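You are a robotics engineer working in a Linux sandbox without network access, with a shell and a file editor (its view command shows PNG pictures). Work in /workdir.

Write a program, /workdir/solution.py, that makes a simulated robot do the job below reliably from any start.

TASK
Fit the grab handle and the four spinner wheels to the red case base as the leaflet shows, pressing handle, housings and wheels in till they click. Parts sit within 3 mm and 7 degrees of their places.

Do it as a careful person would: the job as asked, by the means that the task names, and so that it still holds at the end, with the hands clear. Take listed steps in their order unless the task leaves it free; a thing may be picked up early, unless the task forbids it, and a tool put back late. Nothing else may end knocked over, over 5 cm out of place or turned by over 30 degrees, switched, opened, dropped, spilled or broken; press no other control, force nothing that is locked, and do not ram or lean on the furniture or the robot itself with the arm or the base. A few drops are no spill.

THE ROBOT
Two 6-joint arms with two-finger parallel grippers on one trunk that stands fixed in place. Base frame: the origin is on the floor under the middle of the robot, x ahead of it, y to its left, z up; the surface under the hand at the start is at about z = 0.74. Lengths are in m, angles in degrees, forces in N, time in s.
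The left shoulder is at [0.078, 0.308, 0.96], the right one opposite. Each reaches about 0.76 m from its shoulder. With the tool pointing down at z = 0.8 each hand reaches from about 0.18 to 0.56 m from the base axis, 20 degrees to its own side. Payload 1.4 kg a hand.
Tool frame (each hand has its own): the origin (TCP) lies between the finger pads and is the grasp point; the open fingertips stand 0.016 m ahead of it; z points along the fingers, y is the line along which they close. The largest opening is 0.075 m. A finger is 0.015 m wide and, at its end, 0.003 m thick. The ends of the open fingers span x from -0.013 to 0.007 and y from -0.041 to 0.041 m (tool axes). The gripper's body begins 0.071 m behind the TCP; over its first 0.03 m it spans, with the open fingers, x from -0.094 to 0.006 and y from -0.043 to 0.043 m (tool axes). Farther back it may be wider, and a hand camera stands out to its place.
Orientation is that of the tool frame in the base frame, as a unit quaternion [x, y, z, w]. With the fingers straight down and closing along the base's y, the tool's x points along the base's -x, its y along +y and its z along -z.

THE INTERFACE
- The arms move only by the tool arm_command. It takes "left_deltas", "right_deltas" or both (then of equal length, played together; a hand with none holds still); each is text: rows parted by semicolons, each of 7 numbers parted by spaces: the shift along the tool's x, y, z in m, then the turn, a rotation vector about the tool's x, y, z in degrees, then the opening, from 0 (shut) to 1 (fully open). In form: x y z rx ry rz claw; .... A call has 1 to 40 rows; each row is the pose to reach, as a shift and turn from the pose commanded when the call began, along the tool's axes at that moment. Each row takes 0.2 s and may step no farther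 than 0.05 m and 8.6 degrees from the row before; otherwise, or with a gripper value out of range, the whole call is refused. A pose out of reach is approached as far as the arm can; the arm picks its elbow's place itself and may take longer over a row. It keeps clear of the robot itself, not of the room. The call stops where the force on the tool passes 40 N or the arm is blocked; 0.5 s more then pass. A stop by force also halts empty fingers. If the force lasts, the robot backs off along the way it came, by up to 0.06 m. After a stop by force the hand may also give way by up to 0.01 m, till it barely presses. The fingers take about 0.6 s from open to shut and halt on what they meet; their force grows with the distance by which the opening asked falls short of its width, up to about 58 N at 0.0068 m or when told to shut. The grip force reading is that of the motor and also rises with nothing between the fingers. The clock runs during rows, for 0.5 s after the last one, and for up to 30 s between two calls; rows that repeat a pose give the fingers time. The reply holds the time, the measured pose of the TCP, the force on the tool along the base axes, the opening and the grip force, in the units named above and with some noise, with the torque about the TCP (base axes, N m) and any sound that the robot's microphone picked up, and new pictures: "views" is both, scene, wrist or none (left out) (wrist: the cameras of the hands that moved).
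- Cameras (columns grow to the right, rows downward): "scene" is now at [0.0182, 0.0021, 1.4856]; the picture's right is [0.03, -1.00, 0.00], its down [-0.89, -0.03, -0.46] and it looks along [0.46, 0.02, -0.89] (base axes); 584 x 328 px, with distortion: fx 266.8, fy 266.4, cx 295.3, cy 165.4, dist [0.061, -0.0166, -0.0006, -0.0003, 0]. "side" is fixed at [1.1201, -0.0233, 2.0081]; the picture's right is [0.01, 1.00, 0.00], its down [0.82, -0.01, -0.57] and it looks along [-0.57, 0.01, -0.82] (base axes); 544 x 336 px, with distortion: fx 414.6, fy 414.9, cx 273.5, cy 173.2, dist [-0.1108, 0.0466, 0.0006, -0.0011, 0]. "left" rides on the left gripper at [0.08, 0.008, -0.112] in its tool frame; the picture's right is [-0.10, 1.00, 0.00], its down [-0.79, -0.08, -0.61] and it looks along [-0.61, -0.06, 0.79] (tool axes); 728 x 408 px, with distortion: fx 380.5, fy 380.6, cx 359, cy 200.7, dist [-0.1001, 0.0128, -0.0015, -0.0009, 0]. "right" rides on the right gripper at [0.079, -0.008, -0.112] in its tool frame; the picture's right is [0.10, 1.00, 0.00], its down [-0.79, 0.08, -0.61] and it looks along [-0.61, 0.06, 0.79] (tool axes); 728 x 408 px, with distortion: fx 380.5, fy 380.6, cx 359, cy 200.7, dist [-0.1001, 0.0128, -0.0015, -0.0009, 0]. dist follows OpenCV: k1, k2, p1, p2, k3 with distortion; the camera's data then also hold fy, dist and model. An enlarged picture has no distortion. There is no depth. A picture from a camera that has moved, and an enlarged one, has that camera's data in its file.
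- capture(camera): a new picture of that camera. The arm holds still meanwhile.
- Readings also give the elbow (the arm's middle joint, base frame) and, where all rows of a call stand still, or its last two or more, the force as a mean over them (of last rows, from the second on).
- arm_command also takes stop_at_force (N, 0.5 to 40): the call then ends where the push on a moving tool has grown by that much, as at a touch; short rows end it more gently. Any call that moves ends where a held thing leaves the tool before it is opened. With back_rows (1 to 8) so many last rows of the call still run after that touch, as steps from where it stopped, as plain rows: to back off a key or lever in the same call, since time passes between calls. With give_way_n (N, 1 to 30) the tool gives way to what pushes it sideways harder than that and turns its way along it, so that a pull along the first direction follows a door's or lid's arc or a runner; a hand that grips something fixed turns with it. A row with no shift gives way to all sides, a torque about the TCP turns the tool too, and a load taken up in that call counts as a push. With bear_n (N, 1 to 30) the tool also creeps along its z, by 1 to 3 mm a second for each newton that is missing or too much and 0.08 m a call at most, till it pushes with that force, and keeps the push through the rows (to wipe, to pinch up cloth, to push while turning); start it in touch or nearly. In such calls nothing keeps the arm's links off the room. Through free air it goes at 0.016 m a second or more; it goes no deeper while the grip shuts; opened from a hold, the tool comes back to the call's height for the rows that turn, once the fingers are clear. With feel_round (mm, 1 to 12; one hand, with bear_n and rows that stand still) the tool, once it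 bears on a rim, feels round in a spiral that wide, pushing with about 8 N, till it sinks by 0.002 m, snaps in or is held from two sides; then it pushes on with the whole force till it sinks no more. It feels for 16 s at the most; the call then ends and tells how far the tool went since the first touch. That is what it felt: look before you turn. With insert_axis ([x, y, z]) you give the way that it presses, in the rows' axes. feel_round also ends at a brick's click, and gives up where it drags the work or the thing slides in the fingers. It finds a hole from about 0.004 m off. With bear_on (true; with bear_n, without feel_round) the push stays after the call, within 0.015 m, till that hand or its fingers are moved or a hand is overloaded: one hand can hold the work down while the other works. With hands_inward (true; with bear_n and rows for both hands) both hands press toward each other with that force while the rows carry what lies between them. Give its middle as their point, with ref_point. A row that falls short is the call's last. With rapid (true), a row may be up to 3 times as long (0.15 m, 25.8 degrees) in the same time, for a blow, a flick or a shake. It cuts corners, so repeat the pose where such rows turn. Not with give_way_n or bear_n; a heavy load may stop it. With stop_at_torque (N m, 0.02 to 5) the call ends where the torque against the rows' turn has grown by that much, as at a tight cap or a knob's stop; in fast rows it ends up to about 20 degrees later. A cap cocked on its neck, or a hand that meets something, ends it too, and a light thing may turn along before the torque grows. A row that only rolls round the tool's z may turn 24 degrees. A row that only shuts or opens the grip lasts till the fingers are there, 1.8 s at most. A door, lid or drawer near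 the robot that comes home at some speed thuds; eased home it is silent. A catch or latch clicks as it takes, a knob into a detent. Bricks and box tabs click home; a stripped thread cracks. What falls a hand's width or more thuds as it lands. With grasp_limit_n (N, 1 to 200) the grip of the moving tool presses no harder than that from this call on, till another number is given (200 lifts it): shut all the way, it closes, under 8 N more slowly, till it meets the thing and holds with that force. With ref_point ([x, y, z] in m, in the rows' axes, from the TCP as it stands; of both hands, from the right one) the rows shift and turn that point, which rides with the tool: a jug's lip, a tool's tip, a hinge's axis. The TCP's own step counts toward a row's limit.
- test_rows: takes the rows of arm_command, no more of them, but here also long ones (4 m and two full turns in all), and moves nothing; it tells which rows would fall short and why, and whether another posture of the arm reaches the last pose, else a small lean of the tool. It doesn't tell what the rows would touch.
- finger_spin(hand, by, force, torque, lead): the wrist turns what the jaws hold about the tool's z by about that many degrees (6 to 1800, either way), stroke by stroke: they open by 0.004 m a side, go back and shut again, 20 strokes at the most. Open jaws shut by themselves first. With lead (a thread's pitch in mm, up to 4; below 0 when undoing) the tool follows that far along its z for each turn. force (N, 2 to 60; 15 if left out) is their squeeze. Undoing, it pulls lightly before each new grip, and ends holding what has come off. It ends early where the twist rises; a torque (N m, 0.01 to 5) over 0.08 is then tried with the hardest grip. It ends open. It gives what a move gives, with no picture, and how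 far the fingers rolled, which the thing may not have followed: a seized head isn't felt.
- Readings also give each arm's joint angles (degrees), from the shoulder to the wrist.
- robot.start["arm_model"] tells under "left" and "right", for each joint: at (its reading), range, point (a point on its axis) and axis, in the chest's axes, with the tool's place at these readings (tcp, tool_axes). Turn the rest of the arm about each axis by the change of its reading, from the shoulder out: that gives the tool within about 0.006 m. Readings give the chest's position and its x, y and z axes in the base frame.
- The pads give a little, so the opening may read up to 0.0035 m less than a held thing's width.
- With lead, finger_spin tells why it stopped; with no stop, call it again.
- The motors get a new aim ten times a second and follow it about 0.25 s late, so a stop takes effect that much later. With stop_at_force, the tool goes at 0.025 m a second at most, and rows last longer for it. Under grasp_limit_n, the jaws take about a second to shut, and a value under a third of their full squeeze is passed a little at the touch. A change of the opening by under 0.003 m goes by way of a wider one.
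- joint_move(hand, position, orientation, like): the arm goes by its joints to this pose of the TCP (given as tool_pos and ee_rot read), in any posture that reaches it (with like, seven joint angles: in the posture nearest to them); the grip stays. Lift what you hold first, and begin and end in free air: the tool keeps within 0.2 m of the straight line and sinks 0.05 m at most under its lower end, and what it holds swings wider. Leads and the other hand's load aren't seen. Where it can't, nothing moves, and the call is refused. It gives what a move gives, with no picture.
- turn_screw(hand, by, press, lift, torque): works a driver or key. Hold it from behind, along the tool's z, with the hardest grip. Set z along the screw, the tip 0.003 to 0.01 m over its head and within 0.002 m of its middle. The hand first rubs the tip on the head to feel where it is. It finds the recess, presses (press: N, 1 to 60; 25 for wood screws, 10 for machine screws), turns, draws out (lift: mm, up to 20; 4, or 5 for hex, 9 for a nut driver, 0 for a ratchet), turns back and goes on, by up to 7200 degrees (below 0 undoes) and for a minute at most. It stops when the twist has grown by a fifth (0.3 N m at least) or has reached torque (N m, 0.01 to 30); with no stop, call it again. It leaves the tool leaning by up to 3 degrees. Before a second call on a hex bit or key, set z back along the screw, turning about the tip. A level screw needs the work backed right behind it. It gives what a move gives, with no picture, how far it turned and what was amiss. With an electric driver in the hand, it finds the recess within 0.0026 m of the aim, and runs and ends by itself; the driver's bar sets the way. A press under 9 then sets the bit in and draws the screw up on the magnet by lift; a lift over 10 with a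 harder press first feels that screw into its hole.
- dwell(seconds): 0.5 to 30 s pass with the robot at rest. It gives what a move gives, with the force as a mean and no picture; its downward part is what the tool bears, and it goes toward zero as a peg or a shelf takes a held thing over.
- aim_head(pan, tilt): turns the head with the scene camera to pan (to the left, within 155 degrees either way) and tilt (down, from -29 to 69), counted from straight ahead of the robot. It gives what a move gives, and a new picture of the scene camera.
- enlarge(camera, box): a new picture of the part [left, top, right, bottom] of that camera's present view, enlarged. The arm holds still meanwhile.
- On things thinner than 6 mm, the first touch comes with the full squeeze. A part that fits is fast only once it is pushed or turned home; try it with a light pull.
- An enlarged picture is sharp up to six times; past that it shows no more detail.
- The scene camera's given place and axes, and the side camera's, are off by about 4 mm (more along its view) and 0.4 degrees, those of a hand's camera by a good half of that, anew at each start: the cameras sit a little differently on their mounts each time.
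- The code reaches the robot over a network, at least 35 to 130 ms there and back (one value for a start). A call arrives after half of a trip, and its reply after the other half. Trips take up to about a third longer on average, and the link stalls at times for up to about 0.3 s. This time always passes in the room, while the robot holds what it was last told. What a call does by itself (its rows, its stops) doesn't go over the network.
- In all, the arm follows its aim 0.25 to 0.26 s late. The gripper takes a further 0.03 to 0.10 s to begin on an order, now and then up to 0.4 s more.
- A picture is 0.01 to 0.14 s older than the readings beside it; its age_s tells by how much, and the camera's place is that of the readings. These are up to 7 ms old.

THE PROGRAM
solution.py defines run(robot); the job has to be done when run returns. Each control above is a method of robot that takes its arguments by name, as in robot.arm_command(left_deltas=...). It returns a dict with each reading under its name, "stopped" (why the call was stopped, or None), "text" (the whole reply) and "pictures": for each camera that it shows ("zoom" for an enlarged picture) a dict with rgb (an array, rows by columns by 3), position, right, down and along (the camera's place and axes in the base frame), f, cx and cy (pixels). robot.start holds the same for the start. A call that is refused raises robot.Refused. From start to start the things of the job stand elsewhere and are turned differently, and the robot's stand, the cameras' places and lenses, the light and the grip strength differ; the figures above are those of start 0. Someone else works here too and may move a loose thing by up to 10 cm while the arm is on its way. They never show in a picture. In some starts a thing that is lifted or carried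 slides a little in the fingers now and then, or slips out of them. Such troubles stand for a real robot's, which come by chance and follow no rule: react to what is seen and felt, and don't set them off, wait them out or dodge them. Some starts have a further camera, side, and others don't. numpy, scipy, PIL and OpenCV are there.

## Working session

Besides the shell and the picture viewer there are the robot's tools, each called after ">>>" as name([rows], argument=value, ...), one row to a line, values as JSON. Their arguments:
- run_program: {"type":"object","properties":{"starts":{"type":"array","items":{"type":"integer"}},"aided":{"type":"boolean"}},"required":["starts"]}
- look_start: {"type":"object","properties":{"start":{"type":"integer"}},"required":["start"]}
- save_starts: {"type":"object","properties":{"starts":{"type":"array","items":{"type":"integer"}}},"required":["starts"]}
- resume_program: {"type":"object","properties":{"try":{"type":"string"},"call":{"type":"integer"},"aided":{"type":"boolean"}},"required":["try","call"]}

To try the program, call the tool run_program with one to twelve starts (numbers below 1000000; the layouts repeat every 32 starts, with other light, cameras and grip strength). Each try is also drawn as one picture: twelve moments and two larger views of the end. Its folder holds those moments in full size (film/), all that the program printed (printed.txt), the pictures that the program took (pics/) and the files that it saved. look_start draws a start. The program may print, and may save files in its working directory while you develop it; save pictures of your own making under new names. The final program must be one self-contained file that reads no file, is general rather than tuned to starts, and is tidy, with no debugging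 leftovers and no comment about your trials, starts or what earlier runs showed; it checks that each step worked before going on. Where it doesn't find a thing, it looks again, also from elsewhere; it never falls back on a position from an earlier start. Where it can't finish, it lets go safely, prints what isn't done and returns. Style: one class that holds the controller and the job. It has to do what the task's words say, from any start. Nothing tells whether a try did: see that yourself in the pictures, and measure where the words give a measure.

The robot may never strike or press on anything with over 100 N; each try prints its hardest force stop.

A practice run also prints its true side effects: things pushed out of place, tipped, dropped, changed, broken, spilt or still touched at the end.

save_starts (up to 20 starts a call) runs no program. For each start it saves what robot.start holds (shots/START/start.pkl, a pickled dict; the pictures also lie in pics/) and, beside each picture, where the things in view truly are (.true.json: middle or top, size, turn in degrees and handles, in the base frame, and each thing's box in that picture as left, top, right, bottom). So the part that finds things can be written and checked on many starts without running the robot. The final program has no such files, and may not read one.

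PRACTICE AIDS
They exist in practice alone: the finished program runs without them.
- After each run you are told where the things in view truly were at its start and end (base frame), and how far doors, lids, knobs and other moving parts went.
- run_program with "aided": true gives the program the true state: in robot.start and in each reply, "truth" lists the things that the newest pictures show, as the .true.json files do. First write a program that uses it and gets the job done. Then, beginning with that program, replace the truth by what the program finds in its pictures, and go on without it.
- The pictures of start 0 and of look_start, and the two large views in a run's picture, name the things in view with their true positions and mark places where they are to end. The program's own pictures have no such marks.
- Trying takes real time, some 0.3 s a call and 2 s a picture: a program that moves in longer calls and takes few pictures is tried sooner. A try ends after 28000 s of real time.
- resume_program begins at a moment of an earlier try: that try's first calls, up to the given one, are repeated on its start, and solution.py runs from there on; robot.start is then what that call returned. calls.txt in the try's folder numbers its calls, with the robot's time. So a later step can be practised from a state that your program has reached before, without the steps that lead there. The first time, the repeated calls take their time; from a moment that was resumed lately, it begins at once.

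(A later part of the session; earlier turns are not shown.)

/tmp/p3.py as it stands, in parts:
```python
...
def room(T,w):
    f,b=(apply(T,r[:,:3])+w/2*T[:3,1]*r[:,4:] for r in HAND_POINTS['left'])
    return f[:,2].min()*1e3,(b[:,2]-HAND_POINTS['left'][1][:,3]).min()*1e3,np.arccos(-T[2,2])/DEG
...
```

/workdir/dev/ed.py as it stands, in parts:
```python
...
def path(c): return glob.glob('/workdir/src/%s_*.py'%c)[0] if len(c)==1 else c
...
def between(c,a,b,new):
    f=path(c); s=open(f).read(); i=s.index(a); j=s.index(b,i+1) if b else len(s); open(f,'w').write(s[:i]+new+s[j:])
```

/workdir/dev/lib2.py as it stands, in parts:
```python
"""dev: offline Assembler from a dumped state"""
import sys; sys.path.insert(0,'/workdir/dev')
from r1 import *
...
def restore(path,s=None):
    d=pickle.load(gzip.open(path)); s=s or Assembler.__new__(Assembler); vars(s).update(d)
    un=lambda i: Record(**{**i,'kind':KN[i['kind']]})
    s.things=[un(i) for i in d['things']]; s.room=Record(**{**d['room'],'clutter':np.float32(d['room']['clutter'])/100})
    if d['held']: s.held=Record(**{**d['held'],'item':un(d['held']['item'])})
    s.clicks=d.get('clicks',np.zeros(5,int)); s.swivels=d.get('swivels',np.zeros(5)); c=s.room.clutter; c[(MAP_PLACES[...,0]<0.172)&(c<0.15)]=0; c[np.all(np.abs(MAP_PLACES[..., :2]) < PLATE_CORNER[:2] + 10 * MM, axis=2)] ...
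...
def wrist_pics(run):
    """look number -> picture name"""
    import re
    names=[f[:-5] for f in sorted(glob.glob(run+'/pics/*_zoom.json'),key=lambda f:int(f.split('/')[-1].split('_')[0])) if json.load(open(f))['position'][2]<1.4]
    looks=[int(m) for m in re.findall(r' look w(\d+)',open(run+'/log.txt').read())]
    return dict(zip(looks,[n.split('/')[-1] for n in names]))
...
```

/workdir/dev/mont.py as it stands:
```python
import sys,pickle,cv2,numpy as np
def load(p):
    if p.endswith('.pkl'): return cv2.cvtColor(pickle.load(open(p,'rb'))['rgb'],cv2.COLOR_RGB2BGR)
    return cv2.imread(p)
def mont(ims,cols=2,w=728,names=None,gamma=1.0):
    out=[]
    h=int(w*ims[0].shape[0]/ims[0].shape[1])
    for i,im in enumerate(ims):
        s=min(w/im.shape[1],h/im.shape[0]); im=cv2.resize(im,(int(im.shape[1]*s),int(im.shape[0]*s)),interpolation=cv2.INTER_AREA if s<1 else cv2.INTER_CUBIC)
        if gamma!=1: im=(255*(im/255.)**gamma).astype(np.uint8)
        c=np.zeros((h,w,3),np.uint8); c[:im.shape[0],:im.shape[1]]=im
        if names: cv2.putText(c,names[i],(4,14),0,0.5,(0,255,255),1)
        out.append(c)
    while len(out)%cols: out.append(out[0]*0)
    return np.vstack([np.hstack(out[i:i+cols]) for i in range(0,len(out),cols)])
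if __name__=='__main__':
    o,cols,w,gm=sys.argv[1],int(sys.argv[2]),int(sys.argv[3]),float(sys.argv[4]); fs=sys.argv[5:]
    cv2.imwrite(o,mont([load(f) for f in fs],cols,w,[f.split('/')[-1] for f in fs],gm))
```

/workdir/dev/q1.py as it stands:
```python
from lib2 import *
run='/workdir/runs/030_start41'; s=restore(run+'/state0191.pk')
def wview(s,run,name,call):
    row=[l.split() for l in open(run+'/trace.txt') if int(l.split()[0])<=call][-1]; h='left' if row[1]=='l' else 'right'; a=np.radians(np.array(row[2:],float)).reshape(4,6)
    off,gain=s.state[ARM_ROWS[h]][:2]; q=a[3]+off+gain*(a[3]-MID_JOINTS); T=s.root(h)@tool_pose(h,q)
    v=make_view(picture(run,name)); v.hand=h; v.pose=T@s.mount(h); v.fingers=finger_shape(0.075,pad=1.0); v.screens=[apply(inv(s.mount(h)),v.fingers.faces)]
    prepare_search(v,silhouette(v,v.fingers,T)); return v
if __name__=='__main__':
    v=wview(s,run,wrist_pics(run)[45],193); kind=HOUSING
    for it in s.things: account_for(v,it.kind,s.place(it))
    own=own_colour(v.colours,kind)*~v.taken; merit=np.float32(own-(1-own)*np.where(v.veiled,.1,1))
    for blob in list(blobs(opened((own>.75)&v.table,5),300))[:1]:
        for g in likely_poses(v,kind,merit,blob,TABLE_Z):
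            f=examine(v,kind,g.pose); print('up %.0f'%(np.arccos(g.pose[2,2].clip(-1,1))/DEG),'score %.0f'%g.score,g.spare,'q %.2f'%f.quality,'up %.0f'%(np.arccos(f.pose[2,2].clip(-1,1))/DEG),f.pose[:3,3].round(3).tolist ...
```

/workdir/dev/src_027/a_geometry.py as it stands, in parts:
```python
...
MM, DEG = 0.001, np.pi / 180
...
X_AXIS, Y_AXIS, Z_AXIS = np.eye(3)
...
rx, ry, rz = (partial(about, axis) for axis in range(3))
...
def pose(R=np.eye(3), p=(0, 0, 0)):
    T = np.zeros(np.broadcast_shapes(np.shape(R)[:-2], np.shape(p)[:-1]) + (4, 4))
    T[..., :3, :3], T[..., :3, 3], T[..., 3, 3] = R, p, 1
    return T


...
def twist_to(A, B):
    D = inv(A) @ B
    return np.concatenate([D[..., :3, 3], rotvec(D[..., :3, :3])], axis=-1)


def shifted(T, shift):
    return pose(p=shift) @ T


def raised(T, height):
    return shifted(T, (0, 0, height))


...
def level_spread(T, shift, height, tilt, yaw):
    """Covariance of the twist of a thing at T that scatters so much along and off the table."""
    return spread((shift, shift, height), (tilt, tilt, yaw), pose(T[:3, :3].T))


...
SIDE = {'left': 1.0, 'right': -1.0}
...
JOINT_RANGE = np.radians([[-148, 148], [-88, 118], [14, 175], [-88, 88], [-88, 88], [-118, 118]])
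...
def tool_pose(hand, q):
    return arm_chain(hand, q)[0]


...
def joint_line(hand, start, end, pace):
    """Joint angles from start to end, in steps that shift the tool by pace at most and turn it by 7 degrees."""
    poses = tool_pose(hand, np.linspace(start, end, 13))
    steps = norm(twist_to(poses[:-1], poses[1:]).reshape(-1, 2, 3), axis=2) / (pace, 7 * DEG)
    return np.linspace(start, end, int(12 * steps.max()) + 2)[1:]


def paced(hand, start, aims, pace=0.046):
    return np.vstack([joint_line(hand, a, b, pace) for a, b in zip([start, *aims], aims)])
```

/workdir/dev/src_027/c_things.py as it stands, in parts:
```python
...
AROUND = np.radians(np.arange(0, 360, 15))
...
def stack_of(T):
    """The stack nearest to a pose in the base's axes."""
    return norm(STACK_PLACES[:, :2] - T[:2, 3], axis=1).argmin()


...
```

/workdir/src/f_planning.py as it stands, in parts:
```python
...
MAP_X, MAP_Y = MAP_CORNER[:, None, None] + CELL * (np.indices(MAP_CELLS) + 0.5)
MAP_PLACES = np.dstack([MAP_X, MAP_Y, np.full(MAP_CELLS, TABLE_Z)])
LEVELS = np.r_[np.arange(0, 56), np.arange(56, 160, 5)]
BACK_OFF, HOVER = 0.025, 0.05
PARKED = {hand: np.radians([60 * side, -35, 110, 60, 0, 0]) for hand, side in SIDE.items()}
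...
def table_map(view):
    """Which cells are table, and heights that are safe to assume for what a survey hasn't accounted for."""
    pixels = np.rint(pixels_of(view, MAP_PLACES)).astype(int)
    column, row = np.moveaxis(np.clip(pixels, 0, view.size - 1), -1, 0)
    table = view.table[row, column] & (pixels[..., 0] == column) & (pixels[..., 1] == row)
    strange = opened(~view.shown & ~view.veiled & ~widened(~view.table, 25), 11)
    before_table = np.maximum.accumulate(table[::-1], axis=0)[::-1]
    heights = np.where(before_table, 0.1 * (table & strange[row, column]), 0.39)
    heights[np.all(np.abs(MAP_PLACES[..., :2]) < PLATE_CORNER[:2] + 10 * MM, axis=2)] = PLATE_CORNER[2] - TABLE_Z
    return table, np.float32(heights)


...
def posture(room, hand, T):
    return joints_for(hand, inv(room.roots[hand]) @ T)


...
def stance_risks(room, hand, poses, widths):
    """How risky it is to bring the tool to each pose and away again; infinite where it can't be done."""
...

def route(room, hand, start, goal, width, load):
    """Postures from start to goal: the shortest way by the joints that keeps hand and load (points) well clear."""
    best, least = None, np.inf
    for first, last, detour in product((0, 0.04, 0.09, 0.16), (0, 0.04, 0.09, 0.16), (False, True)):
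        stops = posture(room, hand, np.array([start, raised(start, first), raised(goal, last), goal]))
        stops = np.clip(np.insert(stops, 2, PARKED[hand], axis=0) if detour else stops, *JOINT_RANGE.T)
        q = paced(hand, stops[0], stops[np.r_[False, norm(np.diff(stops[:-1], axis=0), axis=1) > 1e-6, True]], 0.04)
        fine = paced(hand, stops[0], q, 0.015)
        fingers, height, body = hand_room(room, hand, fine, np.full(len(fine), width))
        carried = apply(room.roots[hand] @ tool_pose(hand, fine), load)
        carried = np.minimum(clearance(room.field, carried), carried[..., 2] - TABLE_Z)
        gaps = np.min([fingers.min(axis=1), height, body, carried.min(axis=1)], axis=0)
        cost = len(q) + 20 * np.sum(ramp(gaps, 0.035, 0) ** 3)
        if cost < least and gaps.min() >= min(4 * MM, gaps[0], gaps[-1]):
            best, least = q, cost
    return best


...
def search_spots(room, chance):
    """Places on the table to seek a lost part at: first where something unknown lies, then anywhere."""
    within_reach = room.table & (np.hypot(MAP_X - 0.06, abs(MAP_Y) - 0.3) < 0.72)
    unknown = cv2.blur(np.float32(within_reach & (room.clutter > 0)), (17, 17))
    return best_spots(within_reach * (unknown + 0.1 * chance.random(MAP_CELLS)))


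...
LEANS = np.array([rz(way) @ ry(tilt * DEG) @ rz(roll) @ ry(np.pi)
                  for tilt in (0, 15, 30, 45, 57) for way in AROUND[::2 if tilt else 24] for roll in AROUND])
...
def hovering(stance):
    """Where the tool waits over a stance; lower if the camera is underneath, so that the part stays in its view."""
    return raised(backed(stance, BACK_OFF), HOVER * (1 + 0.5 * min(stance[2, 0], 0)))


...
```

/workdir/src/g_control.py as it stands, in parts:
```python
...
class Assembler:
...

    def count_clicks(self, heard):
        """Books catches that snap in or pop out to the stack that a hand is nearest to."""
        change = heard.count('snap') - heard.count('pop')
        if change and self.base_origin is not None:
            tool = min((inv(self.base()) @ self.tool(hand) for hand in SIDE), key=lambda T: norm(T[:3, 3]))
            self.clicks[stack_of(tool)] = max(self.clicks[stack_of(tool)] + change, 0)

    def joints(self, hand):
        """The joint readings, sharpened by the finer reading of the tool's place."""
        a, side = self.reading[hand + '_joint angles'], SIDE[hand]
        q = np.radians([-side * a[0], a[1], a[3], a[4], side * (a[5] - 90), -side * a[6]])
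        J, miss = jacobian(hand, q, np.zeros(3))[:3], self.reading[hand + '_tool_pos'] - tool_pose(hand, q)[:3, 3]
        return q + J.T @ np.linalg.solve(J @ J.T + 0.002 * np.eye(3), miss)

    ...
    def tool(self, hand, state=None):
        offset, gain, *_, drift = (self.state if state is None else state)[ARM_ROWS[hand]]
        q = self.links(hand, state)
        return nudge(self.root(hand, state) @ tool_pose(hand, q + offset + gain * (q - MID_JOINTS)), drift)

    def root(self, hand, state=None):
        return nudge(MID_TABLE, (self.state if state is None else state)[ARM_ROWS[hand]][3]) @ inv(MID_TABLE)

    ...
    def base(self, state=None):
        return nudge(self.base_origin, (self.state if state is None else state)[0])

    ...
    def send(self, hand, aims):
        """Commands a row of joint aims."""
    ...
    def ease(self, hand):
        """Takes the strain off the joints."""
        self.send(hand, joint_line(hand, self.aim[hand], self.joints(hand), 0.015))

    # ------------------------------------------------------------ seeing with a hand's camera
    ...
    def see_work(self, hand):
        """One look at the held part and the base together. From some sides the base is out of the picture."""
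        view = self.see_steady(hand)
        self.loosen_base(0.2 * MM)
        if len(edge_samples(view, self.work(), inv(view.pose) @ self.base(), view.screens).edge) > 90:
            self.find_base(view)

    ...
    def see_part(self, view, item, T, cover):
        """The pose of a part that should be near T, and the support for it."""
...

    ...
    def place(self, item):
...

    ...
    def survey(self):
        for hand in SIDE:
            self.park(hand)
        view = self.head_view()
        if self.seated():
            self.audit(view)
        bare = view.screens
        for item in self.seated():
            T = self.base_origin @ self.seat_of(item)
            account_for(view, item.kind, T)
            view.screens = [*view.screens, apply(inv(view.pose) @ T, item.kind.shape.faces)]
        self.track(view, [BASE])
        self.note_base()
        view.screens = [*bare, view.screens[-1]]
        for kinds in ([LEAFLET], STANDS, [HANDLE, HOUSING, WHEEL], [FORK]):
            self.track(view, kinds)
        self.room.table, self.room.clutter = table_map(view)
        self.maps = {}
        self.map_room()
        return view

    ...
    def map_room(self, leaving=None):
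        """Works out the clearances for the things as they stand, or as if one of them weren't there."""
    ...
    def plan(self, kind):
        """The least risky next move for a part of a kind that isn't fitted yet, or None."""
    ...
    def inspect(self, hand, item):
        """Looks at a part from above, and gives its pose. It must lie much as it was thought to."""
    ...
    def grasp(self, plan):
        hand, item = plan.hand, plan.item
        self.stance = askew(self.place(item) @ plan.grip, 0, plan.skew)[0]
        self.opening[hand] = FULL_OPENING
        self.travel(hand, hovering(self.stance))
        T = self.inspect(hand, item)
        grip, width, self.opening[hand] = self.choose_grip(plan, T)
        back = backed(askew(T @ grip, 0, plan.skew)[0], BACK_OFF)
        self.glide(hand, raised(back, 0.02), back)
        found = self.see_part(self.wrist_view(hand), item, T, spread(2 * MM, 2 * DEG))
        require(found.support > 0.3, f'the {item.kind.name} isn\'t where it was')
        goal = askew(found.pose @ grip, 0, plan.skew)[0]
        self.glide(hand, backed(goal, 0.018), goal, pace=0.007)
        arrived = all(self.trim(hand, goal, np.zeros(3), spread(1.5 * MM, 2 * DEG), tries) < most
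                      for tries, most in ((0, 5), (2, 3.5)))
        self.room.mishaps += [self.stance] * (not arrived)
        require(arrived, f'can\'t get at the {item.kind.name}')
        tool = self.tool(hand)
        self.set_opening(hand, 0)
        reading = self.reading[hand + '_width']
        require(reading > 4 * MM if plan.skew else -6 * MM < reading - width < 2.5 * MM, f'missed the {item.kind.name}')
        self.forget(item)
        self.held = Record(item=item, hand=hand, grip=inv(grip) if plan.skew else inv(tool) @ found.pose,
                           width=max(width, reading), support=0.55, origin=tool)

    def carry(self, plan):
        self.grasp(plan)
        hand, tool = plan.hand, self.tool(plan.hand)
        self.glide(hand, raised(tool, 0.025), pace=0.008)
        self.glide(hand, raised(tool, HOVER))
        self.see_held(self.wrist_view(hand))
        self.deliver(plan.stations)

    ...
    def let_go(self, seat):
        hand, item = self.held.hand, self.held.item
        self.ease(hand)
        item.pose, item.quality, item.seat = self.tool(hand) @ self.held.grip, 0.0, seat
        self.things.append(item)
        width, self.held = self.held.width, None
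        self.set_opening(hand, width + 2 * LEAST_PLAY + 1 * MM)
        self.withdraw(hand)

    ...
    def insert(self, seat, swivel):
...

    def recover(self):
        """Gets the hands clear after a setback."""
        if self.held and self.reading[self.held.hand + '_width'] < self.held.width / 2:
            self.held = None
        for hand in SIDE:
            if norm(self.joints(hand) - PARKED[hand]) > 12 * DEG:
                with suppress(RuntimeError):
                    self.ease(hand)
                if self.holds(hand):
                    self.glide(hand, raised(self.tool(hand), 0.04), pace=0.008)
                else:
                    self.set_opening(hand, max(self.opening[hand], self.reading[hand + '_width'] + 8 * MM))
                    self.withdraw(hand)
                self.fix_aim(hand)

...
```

```bash
cd /workdir; python3 - <<'E'
import sys; sys.path.insert(0,'/workdir/dev'); from ed import *
between('g',"    def count_clicks(self, heard):","    def joints(self, hand):",'''    def count_clicks(self, heard):
        """Books catches that snap in or pop out to the stack that a hand is nearest to."""
        snaps, pops = heard.count('snap'), heard.count('pop')
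        if (snaps or pops) and self.base_origin is not None:
            stack = stack_of(min((inv(self.base()) @ self.tool(hand) for hand in SIDE), key=lambda T: norm(T[:3, 3])))
            self.clicks[stack] = max(self.clicks[stack] + snaps - pops, 0)
            if snaps and self.held:
                self.held.fast_on = self.held.item.kind.seats[stack % self.held.item.kind.count]

''')
sub('g',"width=max(width, reading), support=0.55, origin=tool)","width=max(width, reading), support=0.55, origin=tool, fast_on=None)")
sub('g',"""        self.grasp(plan)
        self.see_work(plan.hand)
""","""        self.grasp(plan)
        self.held.fast_on = plan.item.seat
        self.see_work(plan.hand)
""")
between('g',"    def recover(self):","        for hand in SIDE:\n            if norm(self.joints(hand) - PARKED",'''    def recover(self):
        """Gets the hands clear after a setback. A part that is fast on its seat is left there."""
        if self.held and self.reading[self.held.hand + '_width'] < self.held.width / 2:
            self.held = None
        if self.held and self.held.fast_on is not None:
            self.let_go(self.held.fast_on)
''')
sub('g',"""        \"\"\"Takes the strain off the joints.\"\"\"
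        self.send(hand, joint_line(hand, self.aim[hand], self.joints(hand), 0.015))
""","""        \"\"\"Takes the strain off the joints; a stop on the way does that too.\"\"\"
        with suppress(RuntimeError):
            self.send(hand, joint_line(hand, self.aim[hand], self.joints(hand), 0.015))
""")
sub('g',"""                with suppress(RuntimeError):
                    self.ease(hand)
""","""                self.ease(hand)
""")
sub('f',"""    heights[np.all(np.abs(MAP_PLACES""","""    heights[ARMS_OWN_SPACE] = np.minimum(heights[ARMS_OWN_SPACE], 0.1)
    heights[np.all(np.abs(MAP_PLACES""")
sub('f',"""LEVELS = np.r_""","""FROM_SHOULDER = np.hypot(MAP_X - 0.06, abs(MAP_Y) - 0.3)
LEVELS = np.r_""")
sub('f',"heights[ARMS_OWN_SPACE] = np.minimum(heights[ARMS_OWN_SPACE], 0.1)","heights = np.where(FROM_SHOULDER < 0.36, np.minimum(heights, 0.1), heights)")
sub('f',"room.table & (np.hypot(MAP_X - 0.06, abs(MAP_Y) - 0.3) < 0.72)","room.table & (FROM_SHOULDER < 0.72)")
between('f',"def route(","        fine = paced(",'''def route(room, hand, start, goal, width, load):
    """Postures from start to goal: the shortest way by the joints that keeps hand and load (points) well clear.

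    The way may rise first and come down last, and the arm may draw in to swing round.
    """
    best, least = None, np.inf
    for first, last, drawn_in in product((0, 0.04, 0.09, 0.16), (0, 0.04, 0.09, 0.16), (False, True)):
        stops = posture(room, hand, np.array([start, raised(start, first), raised(goal, last), goal]))
        swing = [np.r_[stop[0], PARKED[hand][1:]] for stop in stops[1:3] if drawn_in]
        stops = np.clip([*stops[:2], *swing, *stops[2:]], *JOINT_RANGE.T)
        q = paced(hand, stops[0], stops[np.r_[False, norm(np.diff(stops[:-1], axis=0), axis=1) > 1e-6, True]], 0.04)
''')
E
awk 'length>120' src/*.py; python3 dev/unused.py; sed -n '/^def table_map/,/^def relief/p;/^def route/,/^def table_margin/p' src/f_planning.py; sed -n '/def let_go/,/def withdraw/p;/def recover/,/def move_one/p' src/g_control.py
cat > dev/q5.py <<'E'
from lib2 import *
import time
rng=np.random.default_rng(0)
for run in ('031_start41','031_start50','031_start51','031_start52','031_start46'):
    ps=sorted(glob.glob('/workdir/runs/%s/state*.pk'%run)); s=restore(ps[len(ps)*3//4]); c=s.room.clutter; s.room.clutter=np.where((FROM_SHOULDER<0.36)&(c>0.2),np.float32(0.1),c); s.maps={}; s.map_room()
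    res=[]; t=time.time()
    for h in SIDE:
        P=np.array([pose(LEANS[rng.integers(len(LEANS))],(rng.uniform(.18,.78),SIDE[h]*rng.uniform(-.2,.62),0.757)) for _ in range(1500)])
        r=stance_risks(s.room,h,P,np.full(len(P),0.04)); P=P[r<25][:40]; park=s.root(h)@tool_pose(h,PARKED[h])
        for T in P:
            a=route(s.room,h,park,hovering(T),0.075,np.zeros((1,3))); b=route(s.room,h,hovering(T),park,0.05,np.zeros((1,3)))
            res.append([0 if w is None else len(w) for w in (a,b)])
            if a is None or b is None: print('   none',h,T[:3,3],a is None,b is None)
    res=np.array(res); print(run,len(res),'fails',(res==0).sum(0),'rows',np.percentile(res,[50,90,100]),'%.2fs each'%((time.time()-t)/res.size))
E
cd dev; python3 q5.py
```

```text
unused def __init__
def table_map(view):
    """Which cells are table, and heights that are safe to assume for what a survey hasn't accounted for."""
    pixels = np.rint(pixels_of(view, MAP_PLACES)).astype(int)
    column, row = np.moveaxis(np.clip(pixels, 0, view.size - 1), -1, 0)
    table = view.table[row, column] & (pixels[..., 0] == column) & (pixels[..., 1] == row)
    strange = opened(~view.shown & ~view.veiled & ~widened(~view.table, 25), 11)
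    before_table = np.maximum.accumulate(table[::-1], axis=0)[::-1]
    heights = np.where(before_table, 0.1 * (table & strange[row, column]), 0.39)
    heights = np.where(FROM_SHOULDER < 0.36, np.minimum(heights, 0.1), heights)
    heights[np.all(np.abs(MAP_PLACES[..., :2]) < PLATE_CORNER[:2] + 10 * MM, axis=2)] = PLATE_CORNER[2] - TABLE_Z
    return table, np.float32(heights)


def relief(heights, things):
def route(room, hand, start, goal, width, load):
    """Postures from start to goal: the shortest way by the joints that keeps hand and load (points) well clear.

    The way may rise first and come down last, and the arm may draw in to swing round.
    """
    best, least = None, np.inf
    for first, last, drawn_in in product((0, 0.04, 0.09, 0.16), (0, 0.04, 0.09, 0.16), (False, True)):
        stops = posture(room, hand, np.array([start, raised(start, first), raised(goal, last), goal]))
        swing = [np.r_[stop[0], PARKED[hand][1:]] for stop in stops[1:3] if drawn_in]
        stops = np.clip([*stops[:2], *swing, *stops[2:]], *JOINT_RANGE.T)
        q = paced(hand, stops[0], stops[np.r_[False, norm(np.diff(stops[:-1], axis=0), axis=1) > 1e-6, True]], 0.04)
        fine = paced(hand, stops[0], q, 0.015)
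        fingers, height, body = hand_room(room, hand, fine, np.full(len(fine), width))
        carried = apply(room.roots[hand] @ tool_pose(hand, fine), load)
        carried = np.minimum(clearance(room.field, carried), carried[..., 2] - TABLE_Z)
        gaps = np.min([fingers.min(axis=1), height, body, carried.min(axis=1)], axis=0)
        cost = len(q) + 20 * np.sum(ramp(gaps, 0.035, 0) ** 3)
        if cost < least and gaps.min() >= min(4 * MM, gaps[0], gaps[-1]):
            best, least = q, cost
    return best


def table_margin(table):
    def let_go(self, seat):
        hand, item = self.held.hand, self.held.item
        self.ease(hand)
        item.pose, item.quality, item.seat = self.tool(hand) @ self.held.grip, 0.0, seat
        self.things.append(item)
        width, self.held = self.held.width, None
        self.set_opening(hand, width + 2 * LEAST_PLAY + 1 * MM)
        self.withdraw(hand)

    def withdraw(self, hand):
    def recover(self):
        """Gets the hands clear after a setback. A part that is fast on its seat is left there."""
        if self.held and self.reading[self.held.hand + '_width'] < self.held.width / 2:
            self.held = None
        if self.held and self.held.fast_on is not None:
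            self.let_go(self.held.fast_on)
        for hand in SIDE:
            if norm(self.joints(hand) - PARKED[hand]) > 12 * DEG:
                self.ease(hand)
                if self.holds(hand):
                    self.glide(hand, raised(self.tool(hand), 0.04), pace=0.008)
                else:
                    self.set_opening(hand, max(self.opening[hand], self.reading[hand + '_width'] + 8 * MM))
                    self.withdraw(hand)
                self.fix_aim(hand)

    def move_one(self, kind):
031_start41 80 fails [0 0] rows [19.5 29.  37. ] 0.36s each
031_start50 80 fails [0 0] rows [19.5 27.  32. ] 0.25s each
031_start51 75 fails [0 0] rows [19. 28. 36.] 0.24s each
031_start52 59 fails [0 0] rows [15.  23.3 40. ] 0.24s each
031_start46 75 fails [0 0] rows [17.  23.1 27. ] 0.29s each
```

```bash
cd /workdir; for r in 48:489 48:503 48:97 85:375 85:389 85:405 52:107 49:0; do s=${r%:*}; c=${r#*:}; [ $c = 0 ] && c=$(grep -m1 SETBACK runs/031_start$s/log.txt | cut -d' ' -f3); echo "== $s $c"; grep -B9 "SETBACK call $c " runs/031_start$s/log.txt | sed -n '/^PLAN/,$p' | cut -c1-170; done
```

```text
== 48 489
PLAN skew 0 wheel fork left (0.686 0.105 0.755) up 70 risk 31.9 tilt 45 cpu 7.0
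 look w114 call 489 left [-16  59  62  18 -10  53]
   part 0.21 n145 [-6.5 -3.1  4.5  1.3 -0.4 20.3]
   part 0.11 n168 [-6.1  0.8 -1.3 -4.6 -6.7  0.7]
   ANEW wheel fork [('(0.718 0.080 0.754)', 0.0)]
SETBACK call 489 RuntimeError: the wheel fork isn't where it was 
== 48 503
PLAN skew 0 wheel fork left (0.687 0.105 0.754) up 69 risk 36.5 tilt 46 cpu 6.6
 look w116 call 503 left [-16  60  62  17 -13  53]
   part 0.20 n165 [-5.9  0.1 -2.8 -3.6 -1.2 21.1]
   part 0.14 n167 [-12.5   6.7   7.4  -2.3  -0.1  -0. ]
   ANEW wheel fork [('(0.715 0.080 0.754)', 0.0)]
SETBACK call 503 RuntimeError: the wheel fork isn't where it was 
== 48 97
PLAN skew 0 swivel housing left (0.479 0.249 0.749) up 1 risk 5.5 tilt 14 cpu 0.2
 look w022 call 97 left [-6 36 91 43 -6 31]
   part 0.06 n334 [-5.   6.3  0.6  0.  -4.  -1.5]
   part 0.06 n329 [-1.8 20.4  0.6 -1.  -4.2 -0.9]
   ANEW swivel housing [('(0.379 0.356 0.749)', np.float64(0.61)), ('(0.534 0.344 0.749)', np.float64(0.55)), ('(0.673 0.312 0.749)', np.float64(0.55)), ('(0.462 0.219 0.
SETBACK call 97 RuntimeError: the swivel housing isn't where it was 
== 85 375
PLAN skew 0 wheel fork right (0.553 0.048 0.753) up 66 risk 14.7 tilt 33 cpu 5.2
 look w094 call 373 right [25 67 40 52 31  8]
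   part 0.00 n0 [-0.  0.  0. -0. -0.  0.]
   part 0.00 n0 [-0.  0.  0. -0. -0.  0.]
   ANEW wheel fork []
 look w095 call 375 right [ 20  51  60  51  28 -54]
   ANEW wheel fork []
SETBACK call 375 RuntimeError: the wheel fork isn't where it was 
== 85 389
PLAN skew 0 wheel fork left (0.519 0.037 0.754) up 57 risk 8.5 tilt 19 cpu 6.4
 look w097 call 389 left [-29  59  48  57  11 -49]
   part 0.27 n131 [ 2.9 -7.4 -2.3  3.3 -3.4 -4.5]
   part 0.25 n110 [  2.1 -12.3  -3.2   8.6  -2.4  -0.7]
   ANEW wheel fork [('(0.553 0.047 0.754)', 0.0)]
SETBACK call 389 RuntimeError: the wheel fork isn't where it was 
== 85 405
PLAN skew 0 wheel fork right (0.553 0.048 0.753) up 66 risk 19.2 tilt 34 cpu 19.3
 look w099 call 403 right [24 67 41 52 31  9]
   part 0.00 n0 [ 0.  0.  0.  0. -0.  0.]
   part 0.00 n0 [ 0.  0.  0.  0. -0.  0.]
   ANEW wheel fork []
 look w100 call 405 right [ 15  44  64  57  29 -60]
   ANEW wheel fork [('(0.553 0.051 0.754)', 0.0)]
SETBACK call 405 RuntimeError: the wheel fork isn't where it was 
== 52 107
PLAN skew 0 swivel housing left (0.342 0.281 0.749) up 0 risk 2.9 tilt 15 cpu 0.3
 look w025 call 105 left [ -4   5 136  27   8 -35]
   part 0.57 n315 [-1.9  1.1 -0.9  0.8 -0.8 -0.3]
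   grip w54.0 open 68.0 tilt 15 [ 0.   2.1 11.7]
 look w026 call 107 left [ -4  14 139  16   8 -35]
   part 0.01 n338 [ 0.7 -0.5  0.4  0.6 -0.4 -0.1]
SETBACK call 107 RuntimeError: the swivel housing isn't where it was 
== 49 182
PLAN skew 0 swivel housing left (0.526 0.513 0.749) up 0 risk 2.8 tilt 15 cpu 0.3
 look w046 call 182 left [27 54 59 50 -8 22]
   part 0.06 n305 [ 0.7  1.8 -0.8  2.   4.5  0.4]
   part 0.14 n276 [33.3 -0.7  6.8  0.2 -4.6 -3.3]
   ANEW swivel housing [('(0.569 0.524 0.749)', 0.0)]
SETBACK call 182 RuntimeError: the swivel housing isn't where it was 
```

```bash
cd /workdir/runs/031_start48; grep -A6 "PLAN skew 0 wheel fork left (0.68[5-9] 0.10" log.txt | tail -8 | cut -c1-150; python3 ../../dev/mont.py /tmp/m.png 3 520 1 w114.jpg w116.jpg w118.jpg ../031_start85/w094.jpg ../031_start85/w095.jpg ../031_start85/w097.jpg
```

```text
--
PLAN skew 0 wheel fork left (0.686 0.105 0.754) up 69 risk 40.3 tilt 45 cpu 80.6
 look w118 call 517 left [-16  60  63  17 -11  53]
   part 0.54 n169 [-7.8 -4.3  7.6  0.9  2.6  2.5]
   grip w29.2 open 35.2 tilt 48 [  5.4 -14.1   1.3]
 look w119 call 519 left [-16  64  63  10 -11  55]
   part 0.51 n183 [ 6.3  5.7 -6.7 -0.7 -0.3 -0.4]
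   trim 2.3 in 0
```

View /tmp/m.png

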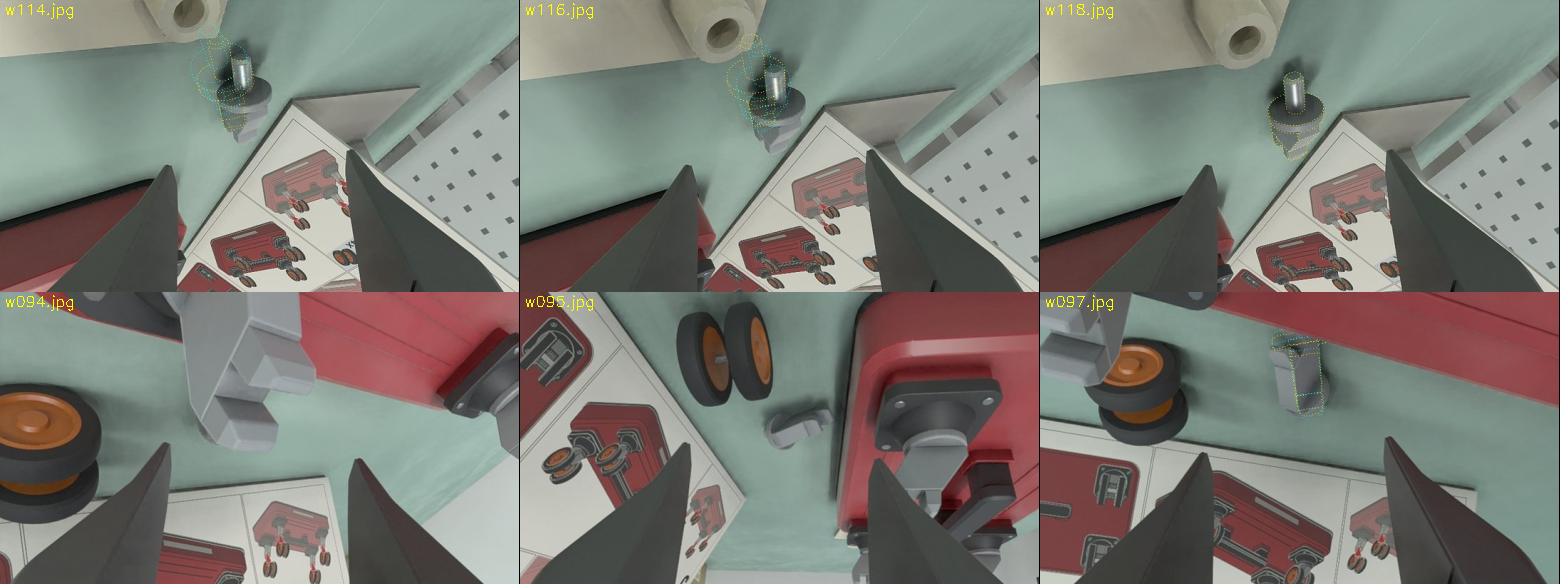

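```bash
cd /workdir; python3 - <<'E'
import sys; sys.path.insert(0,'/workdir/dev'); from ed import *
between('g',"        for shift in (5 * MM, 12 * MM):","        if found.support < 0.35 and item.seat is None",'''        found = self.see_part(view, item, T, level_spread(T, 5 * MM, 4 * MM, 5 * DEG, 6 * DEG))
        for guess in shifted(T, 16 * MM * rz(AROUND[::3]) @ X_AXIS):
            if found.support < 0.42:
                other = self.see_part(view, item, guess, level_spread(T, 7 * MM, 4 * MM, 5 * DEG, 6 * DEG))
                found = other if other.support > max(found.support + 0.04, 0.38) else found
''')
E
sed -n '/def inspect/,/def choose_grip/p' src/g_control.py
cat > dev/q6.py <<'E'
from lib2 import *
from q1 import wview
import re,time
# every logged inspection whose first fit was weak: what does the new one make of it?
for run in sorted(glob.glob('/workdir/runs/031_start*')+glob.glob('/workdir/runs/029_start*')):
    log=open(run+'/log.txt').read(); W=wrist_pics(run)
    for m in re.finditer(r'PLAN[^\n]*?skew \S+ (\w+ \w+) \w+ \((\S+) (\S+) \S+\)[^\n]*\n look w(\d+) call (\d+)[^\n]*\n   part (\S+) [^\n]*\n   part (\S+) [^\n]*\n([^\n]*)',log):
        n,call=int(m[4]),int(m[5]); s=restore([f for f in sorted(glob.glob(run+'/state*.pk')) if int(f[-7:-3])<=call][-1])
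        item=min((i for i in s.things if i.kind.name==m[1]),key=lambda i:norm(s.place(i)[:2,3]-(float(m[2]),float(m[3]))))
        v=wview(s,run,W[n],call); s.wrist_view=lambda h:v; s.search_in=lambda *a:True; best=[]; sp=s.see_part
        def see(*a): r=sp(*a); best.append(r.support); return r
        s.see_part=see
        try: T=s.inspect(v.hand,item); out='shift %s turn %.0f'%(((T-item.pose)[:3,3]*1e3).round(),norm(twist_to(item.pose,T)[3:])/DEG)
        except RuntimeError: out='none'
        print(run[-11:],n,m[1],'old',m[6],m[7],m[8][:9],'| new %.2f of %d'%(max(best),len(best)),out,flush=True)
E
cd dev; python3 q6.py
```

```text
    def inspect(self, hand, item):
        """Looks at a part from above, and gives its pose. It must lie much as it was thought to."""
        view, T = self.wrist_view(hand), self.place(item)
        if item.seat is not None:
            self.find_base(view)
            T = self.place(item)
        found = self.see_part(view, item, T, level_spread(T, 5 * MM, 4 * MM, 5 * DEG, 6 * DEG))
        for guess in shifted(T, 16 * MM * rz(AROUND[::3]) @ X_AXIS):
            if found.support < 0.42:
                other = self.see_part(view, item, guess, level_spread(T, 7 * MM, 4 * MM, 5 * DEG, 6 * DEG))
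                found = other if other.support > max(found.support + 0.04, 0.38) else found
        if found.support < 0.35 and item.seat is None and not self.search_in(view, T[:2, 3], item.kind):
            self.search_at(hand, T[:2, 3], item.kind)
        require(found.support >= 0.35, f'the {item.kind.name} isn\'t where it was')
        return found.pose

    def choose_grip(self, plan, T):
029_start36 14 twin wheel old 0.40 0.41    grip w | new 0.38 of 9 shift [-1. -2. -2.] turn 2
029_start40 137 twin wheel old 0.01 0.02    ANEW t | new 0.03 of 9 none
029_start44 160 twin wheel old 0.42 0.42    grip w | new 0.35 of 9 none
029_start45 68 wheel fork old 0.40 0.40    grip w | new 0.39 of 9 shift [ 5.  3. -3.] turn 12
031_start48 22 swivel housing old 0.06 0.06    ANEW s | new 0.67 of 7 shift [-17. -31.  -1.] turn 0
031_start48 114 wheel fork old 0.21 0.11    ANEW w | new 0.48 of 2 shift [17. -7. 12.] turn 5
031_start48 116 wheel fork old 0.20 0.14    ANEW w | new 0.47 of 2 shift [13. -4. 12.] turn 4
031_start49 46 swivel housing old 0.06 0.14    ANEW s | new 0.53 of 2 shift [42. 10.  1.] turn 1
031_start52 62 wheel fork old 0.40 0.41    grip w | new 0.36 of 9 shift [-3. -1. -3.] turn 3
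031_start52 122 wheel fork old 0.29 0.30    ANEW w | new 0.26 of 9 none
031_start52 204 wheel fork old 0.00 0.00    ANEW w | new 0.00 of 9 none
031_start85 94 wheel fork old 0.00 0.00    ANEW w | new 0.23 of 9 none
031_start85 97 wheel fork old 0.27 0.25    ANEW w | new 0.30 of 9 none
031_start85 99 wheel fork old 0.00 0.00    ANEW w | new 0.06 of 9 none
```

```bash
cd /workdir && ls -la . src dev | head -100 && wc -l src/*.py && awk 'length>120' src/*.py | head && python3 dev/unused.py
```

```text
.:
total 148
drwxr-xr-x   8 agent agent   4096 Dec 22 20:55 .
drwxr-xr-x  22 root  root    4096 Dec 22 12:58 ..
drwxr-xr-x  10 agent agent   4096 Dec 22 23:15 dev
drwxr-xr-x   2 agent agent   4096 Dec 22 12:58 pics
drwxr-xr-x 100 agent agent   4096 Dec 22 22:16 runs
drwxr-xr-x  18 agent agent   4096 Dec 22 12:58 shots
-rw-r--r--   1 agent agent 114116 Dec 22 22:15 solution.py
drwxr-xr-x   2 agent agent   4096 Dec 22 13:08 src
drwxr-xr-x   3 agent agent   4096 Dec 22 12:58 start0

dev:
total 212
drwxr-xr-x 10 agent agent 4096 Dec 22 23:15 .
drwxr-xr-x  8 agent agent 4096 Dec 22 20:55 ..
drwxr-xr-x  2 agent agent 4096 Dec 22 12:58 __pycache__
-rw-r--r--  1 agent agent 1954 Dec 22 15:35 a1.py
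-rw-r--r--  1 agent agent 1373 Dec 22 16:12 a2.py
-rw-r--r--  1 agent agent 1247 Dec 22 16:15 a3.py
-rw-r--r--  1 agent agent 1113 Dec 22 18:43 a4.py
-rw-r--r--  1 agent agent  745 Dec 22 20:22 a5.py
-rw-r--r--  1 agent agent 1010 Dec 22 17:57 a6.py
-rw-r--r--  1 agent agent 2212 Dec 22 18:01 a7.py
-rw-r--r--  1 agent agent  528 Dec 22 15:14 before.py
-rw-r--r--  1 agent agent  168 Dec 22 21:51 blind.py
-rwxr-xr-x  1 agent agent  172 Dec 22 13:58 both.sh
-rw-r--r--  1 agent agent 1291 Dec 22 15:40 brief.py
-rw-r--r--  1 agent agent  497 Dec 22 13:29 build.py
-rw-r--r--  1 agent agent 1251 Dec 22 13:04 d1.py
-rw-r--r--  1 agent agent 1226 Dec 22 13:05 d2.py
-rw-r--r--  1 agent agent  441 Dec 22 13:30 ed.py
-rw-r--r--  1 agent agent 3532 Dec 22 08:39 lib.py
-rw-r--r--  1 agent agent 2351 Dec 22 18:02 lib2.py
-rw-r--r--  1 agent agent 6838 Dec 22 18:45 log.py
-rw-r--r--  1 agent agent 1030 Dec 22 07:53 mont.py
drwxr-xr-x  2 agent agent 4096 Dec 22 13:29 old
-rw-r--r--  1 agent agent  246 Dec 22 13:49 only_prepare.py
-rw-r--r--  1 agent agent 1462 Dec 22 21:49 p1.py
-rw-r--r--  1 agent agent  867 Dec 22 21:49 p2.py
-rw-r--r--  1 agent agent 1881 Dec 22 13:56 p3.py
-rw-r--r--  1 agent agent 1294 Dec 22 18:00 p4.py
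-rw-r--r--  1 agent agent  788 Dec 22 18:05 p5.py
-rw-r--r--  1 agent agent 1449 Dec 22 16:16 probe1.py
-rw-r--r--  1 agent agent  943 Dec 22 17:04 probe2.py
-rw-r--r--  1 agent agent 1188 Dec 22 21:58 q1.py
-rw-r--r--  1 agent agent  921 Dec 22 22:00 q2.py
-rw-r--r--  1 agent agent 1041 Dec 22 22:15 q3.py
-rw-r--r--  1 agent agent  631 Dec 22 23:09 q4.py
-rw-r--r--  1 agent agent 1088 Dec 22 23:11 q5.py
-rw-r--r--  1 agent agent 1203 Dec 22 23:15 q6.py
-rw-r--r--  1 agent agent  331 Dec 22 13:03 r1.py
-rw-r--r--  1 agent agent  586 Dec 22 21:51 resume.py
-rwxr-xr-x  1 agent agent  752 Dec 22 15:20 resume.sh
-rw-r--r--  1 agent agent  714 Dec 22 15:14 snaps.py
-rwxr-xr-x  1 agent agent  303 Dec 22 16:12 span.sh
drwxr-xr-x  2 agent agent 4096 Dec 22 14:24 src_013
drwxr-xr-x  2 agent agent 4096 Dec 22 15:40 src_014
drwxr-xr-x  2 agent agent 4096 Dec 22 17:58 src_023
drwxr-xr-x  2 agent agent 4096 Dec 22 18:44 src_024
drwxr-xr-x  2 agent agent 4096 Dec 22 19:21 src_026
drwxr-xr-x  2 agent agent 4096 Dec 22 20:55 src_027
-rw-r--r--  1 agent agent  877 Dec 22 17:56 stats.py
-rw-r--r--  1 agent agent 1477 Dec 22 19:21 t1.py
-rw-r--r--  1 agent agent  453 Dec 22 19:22 t2.py
-rw-r--r--  1 agent agent 1361 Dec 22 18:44 unused.py

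src:
total 124
drwxr-xr-x 2 agent agent  4096 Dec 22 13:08 .
drwxr-xr-x 8 agent agent  4096 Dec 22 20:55 ..
-rw-r--r-- 1 agent agent  6380 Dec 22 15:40 a_geometry.py
-rw-r--r-- 1 agent agent  7022 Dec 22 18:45 b_shapes.py
-rw-r--r-- 1 agent agent  6267 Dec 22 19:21 c_things.py
-rw-r--r-- 1 agent agent  7675 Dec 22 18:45 d_edges.py
-rw-r--r-- 1 agent agent 12774 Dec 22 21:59 e_finding.py
-rw-r--r-- 1 agent agent 15118 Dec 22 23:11 f_planning.py
-rw-r--r-- 1 agent agent 52866 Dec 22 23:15 g_control.py
   178 src/a_geometry.py
   133 src/b_shapes.py
   120 src/c_things.py
   135 src/d_edges.py
   251 src/e_finding.py
   289 src/f_planning.py
   987 src/g_control.py
  2093 total
unused def __init__
```

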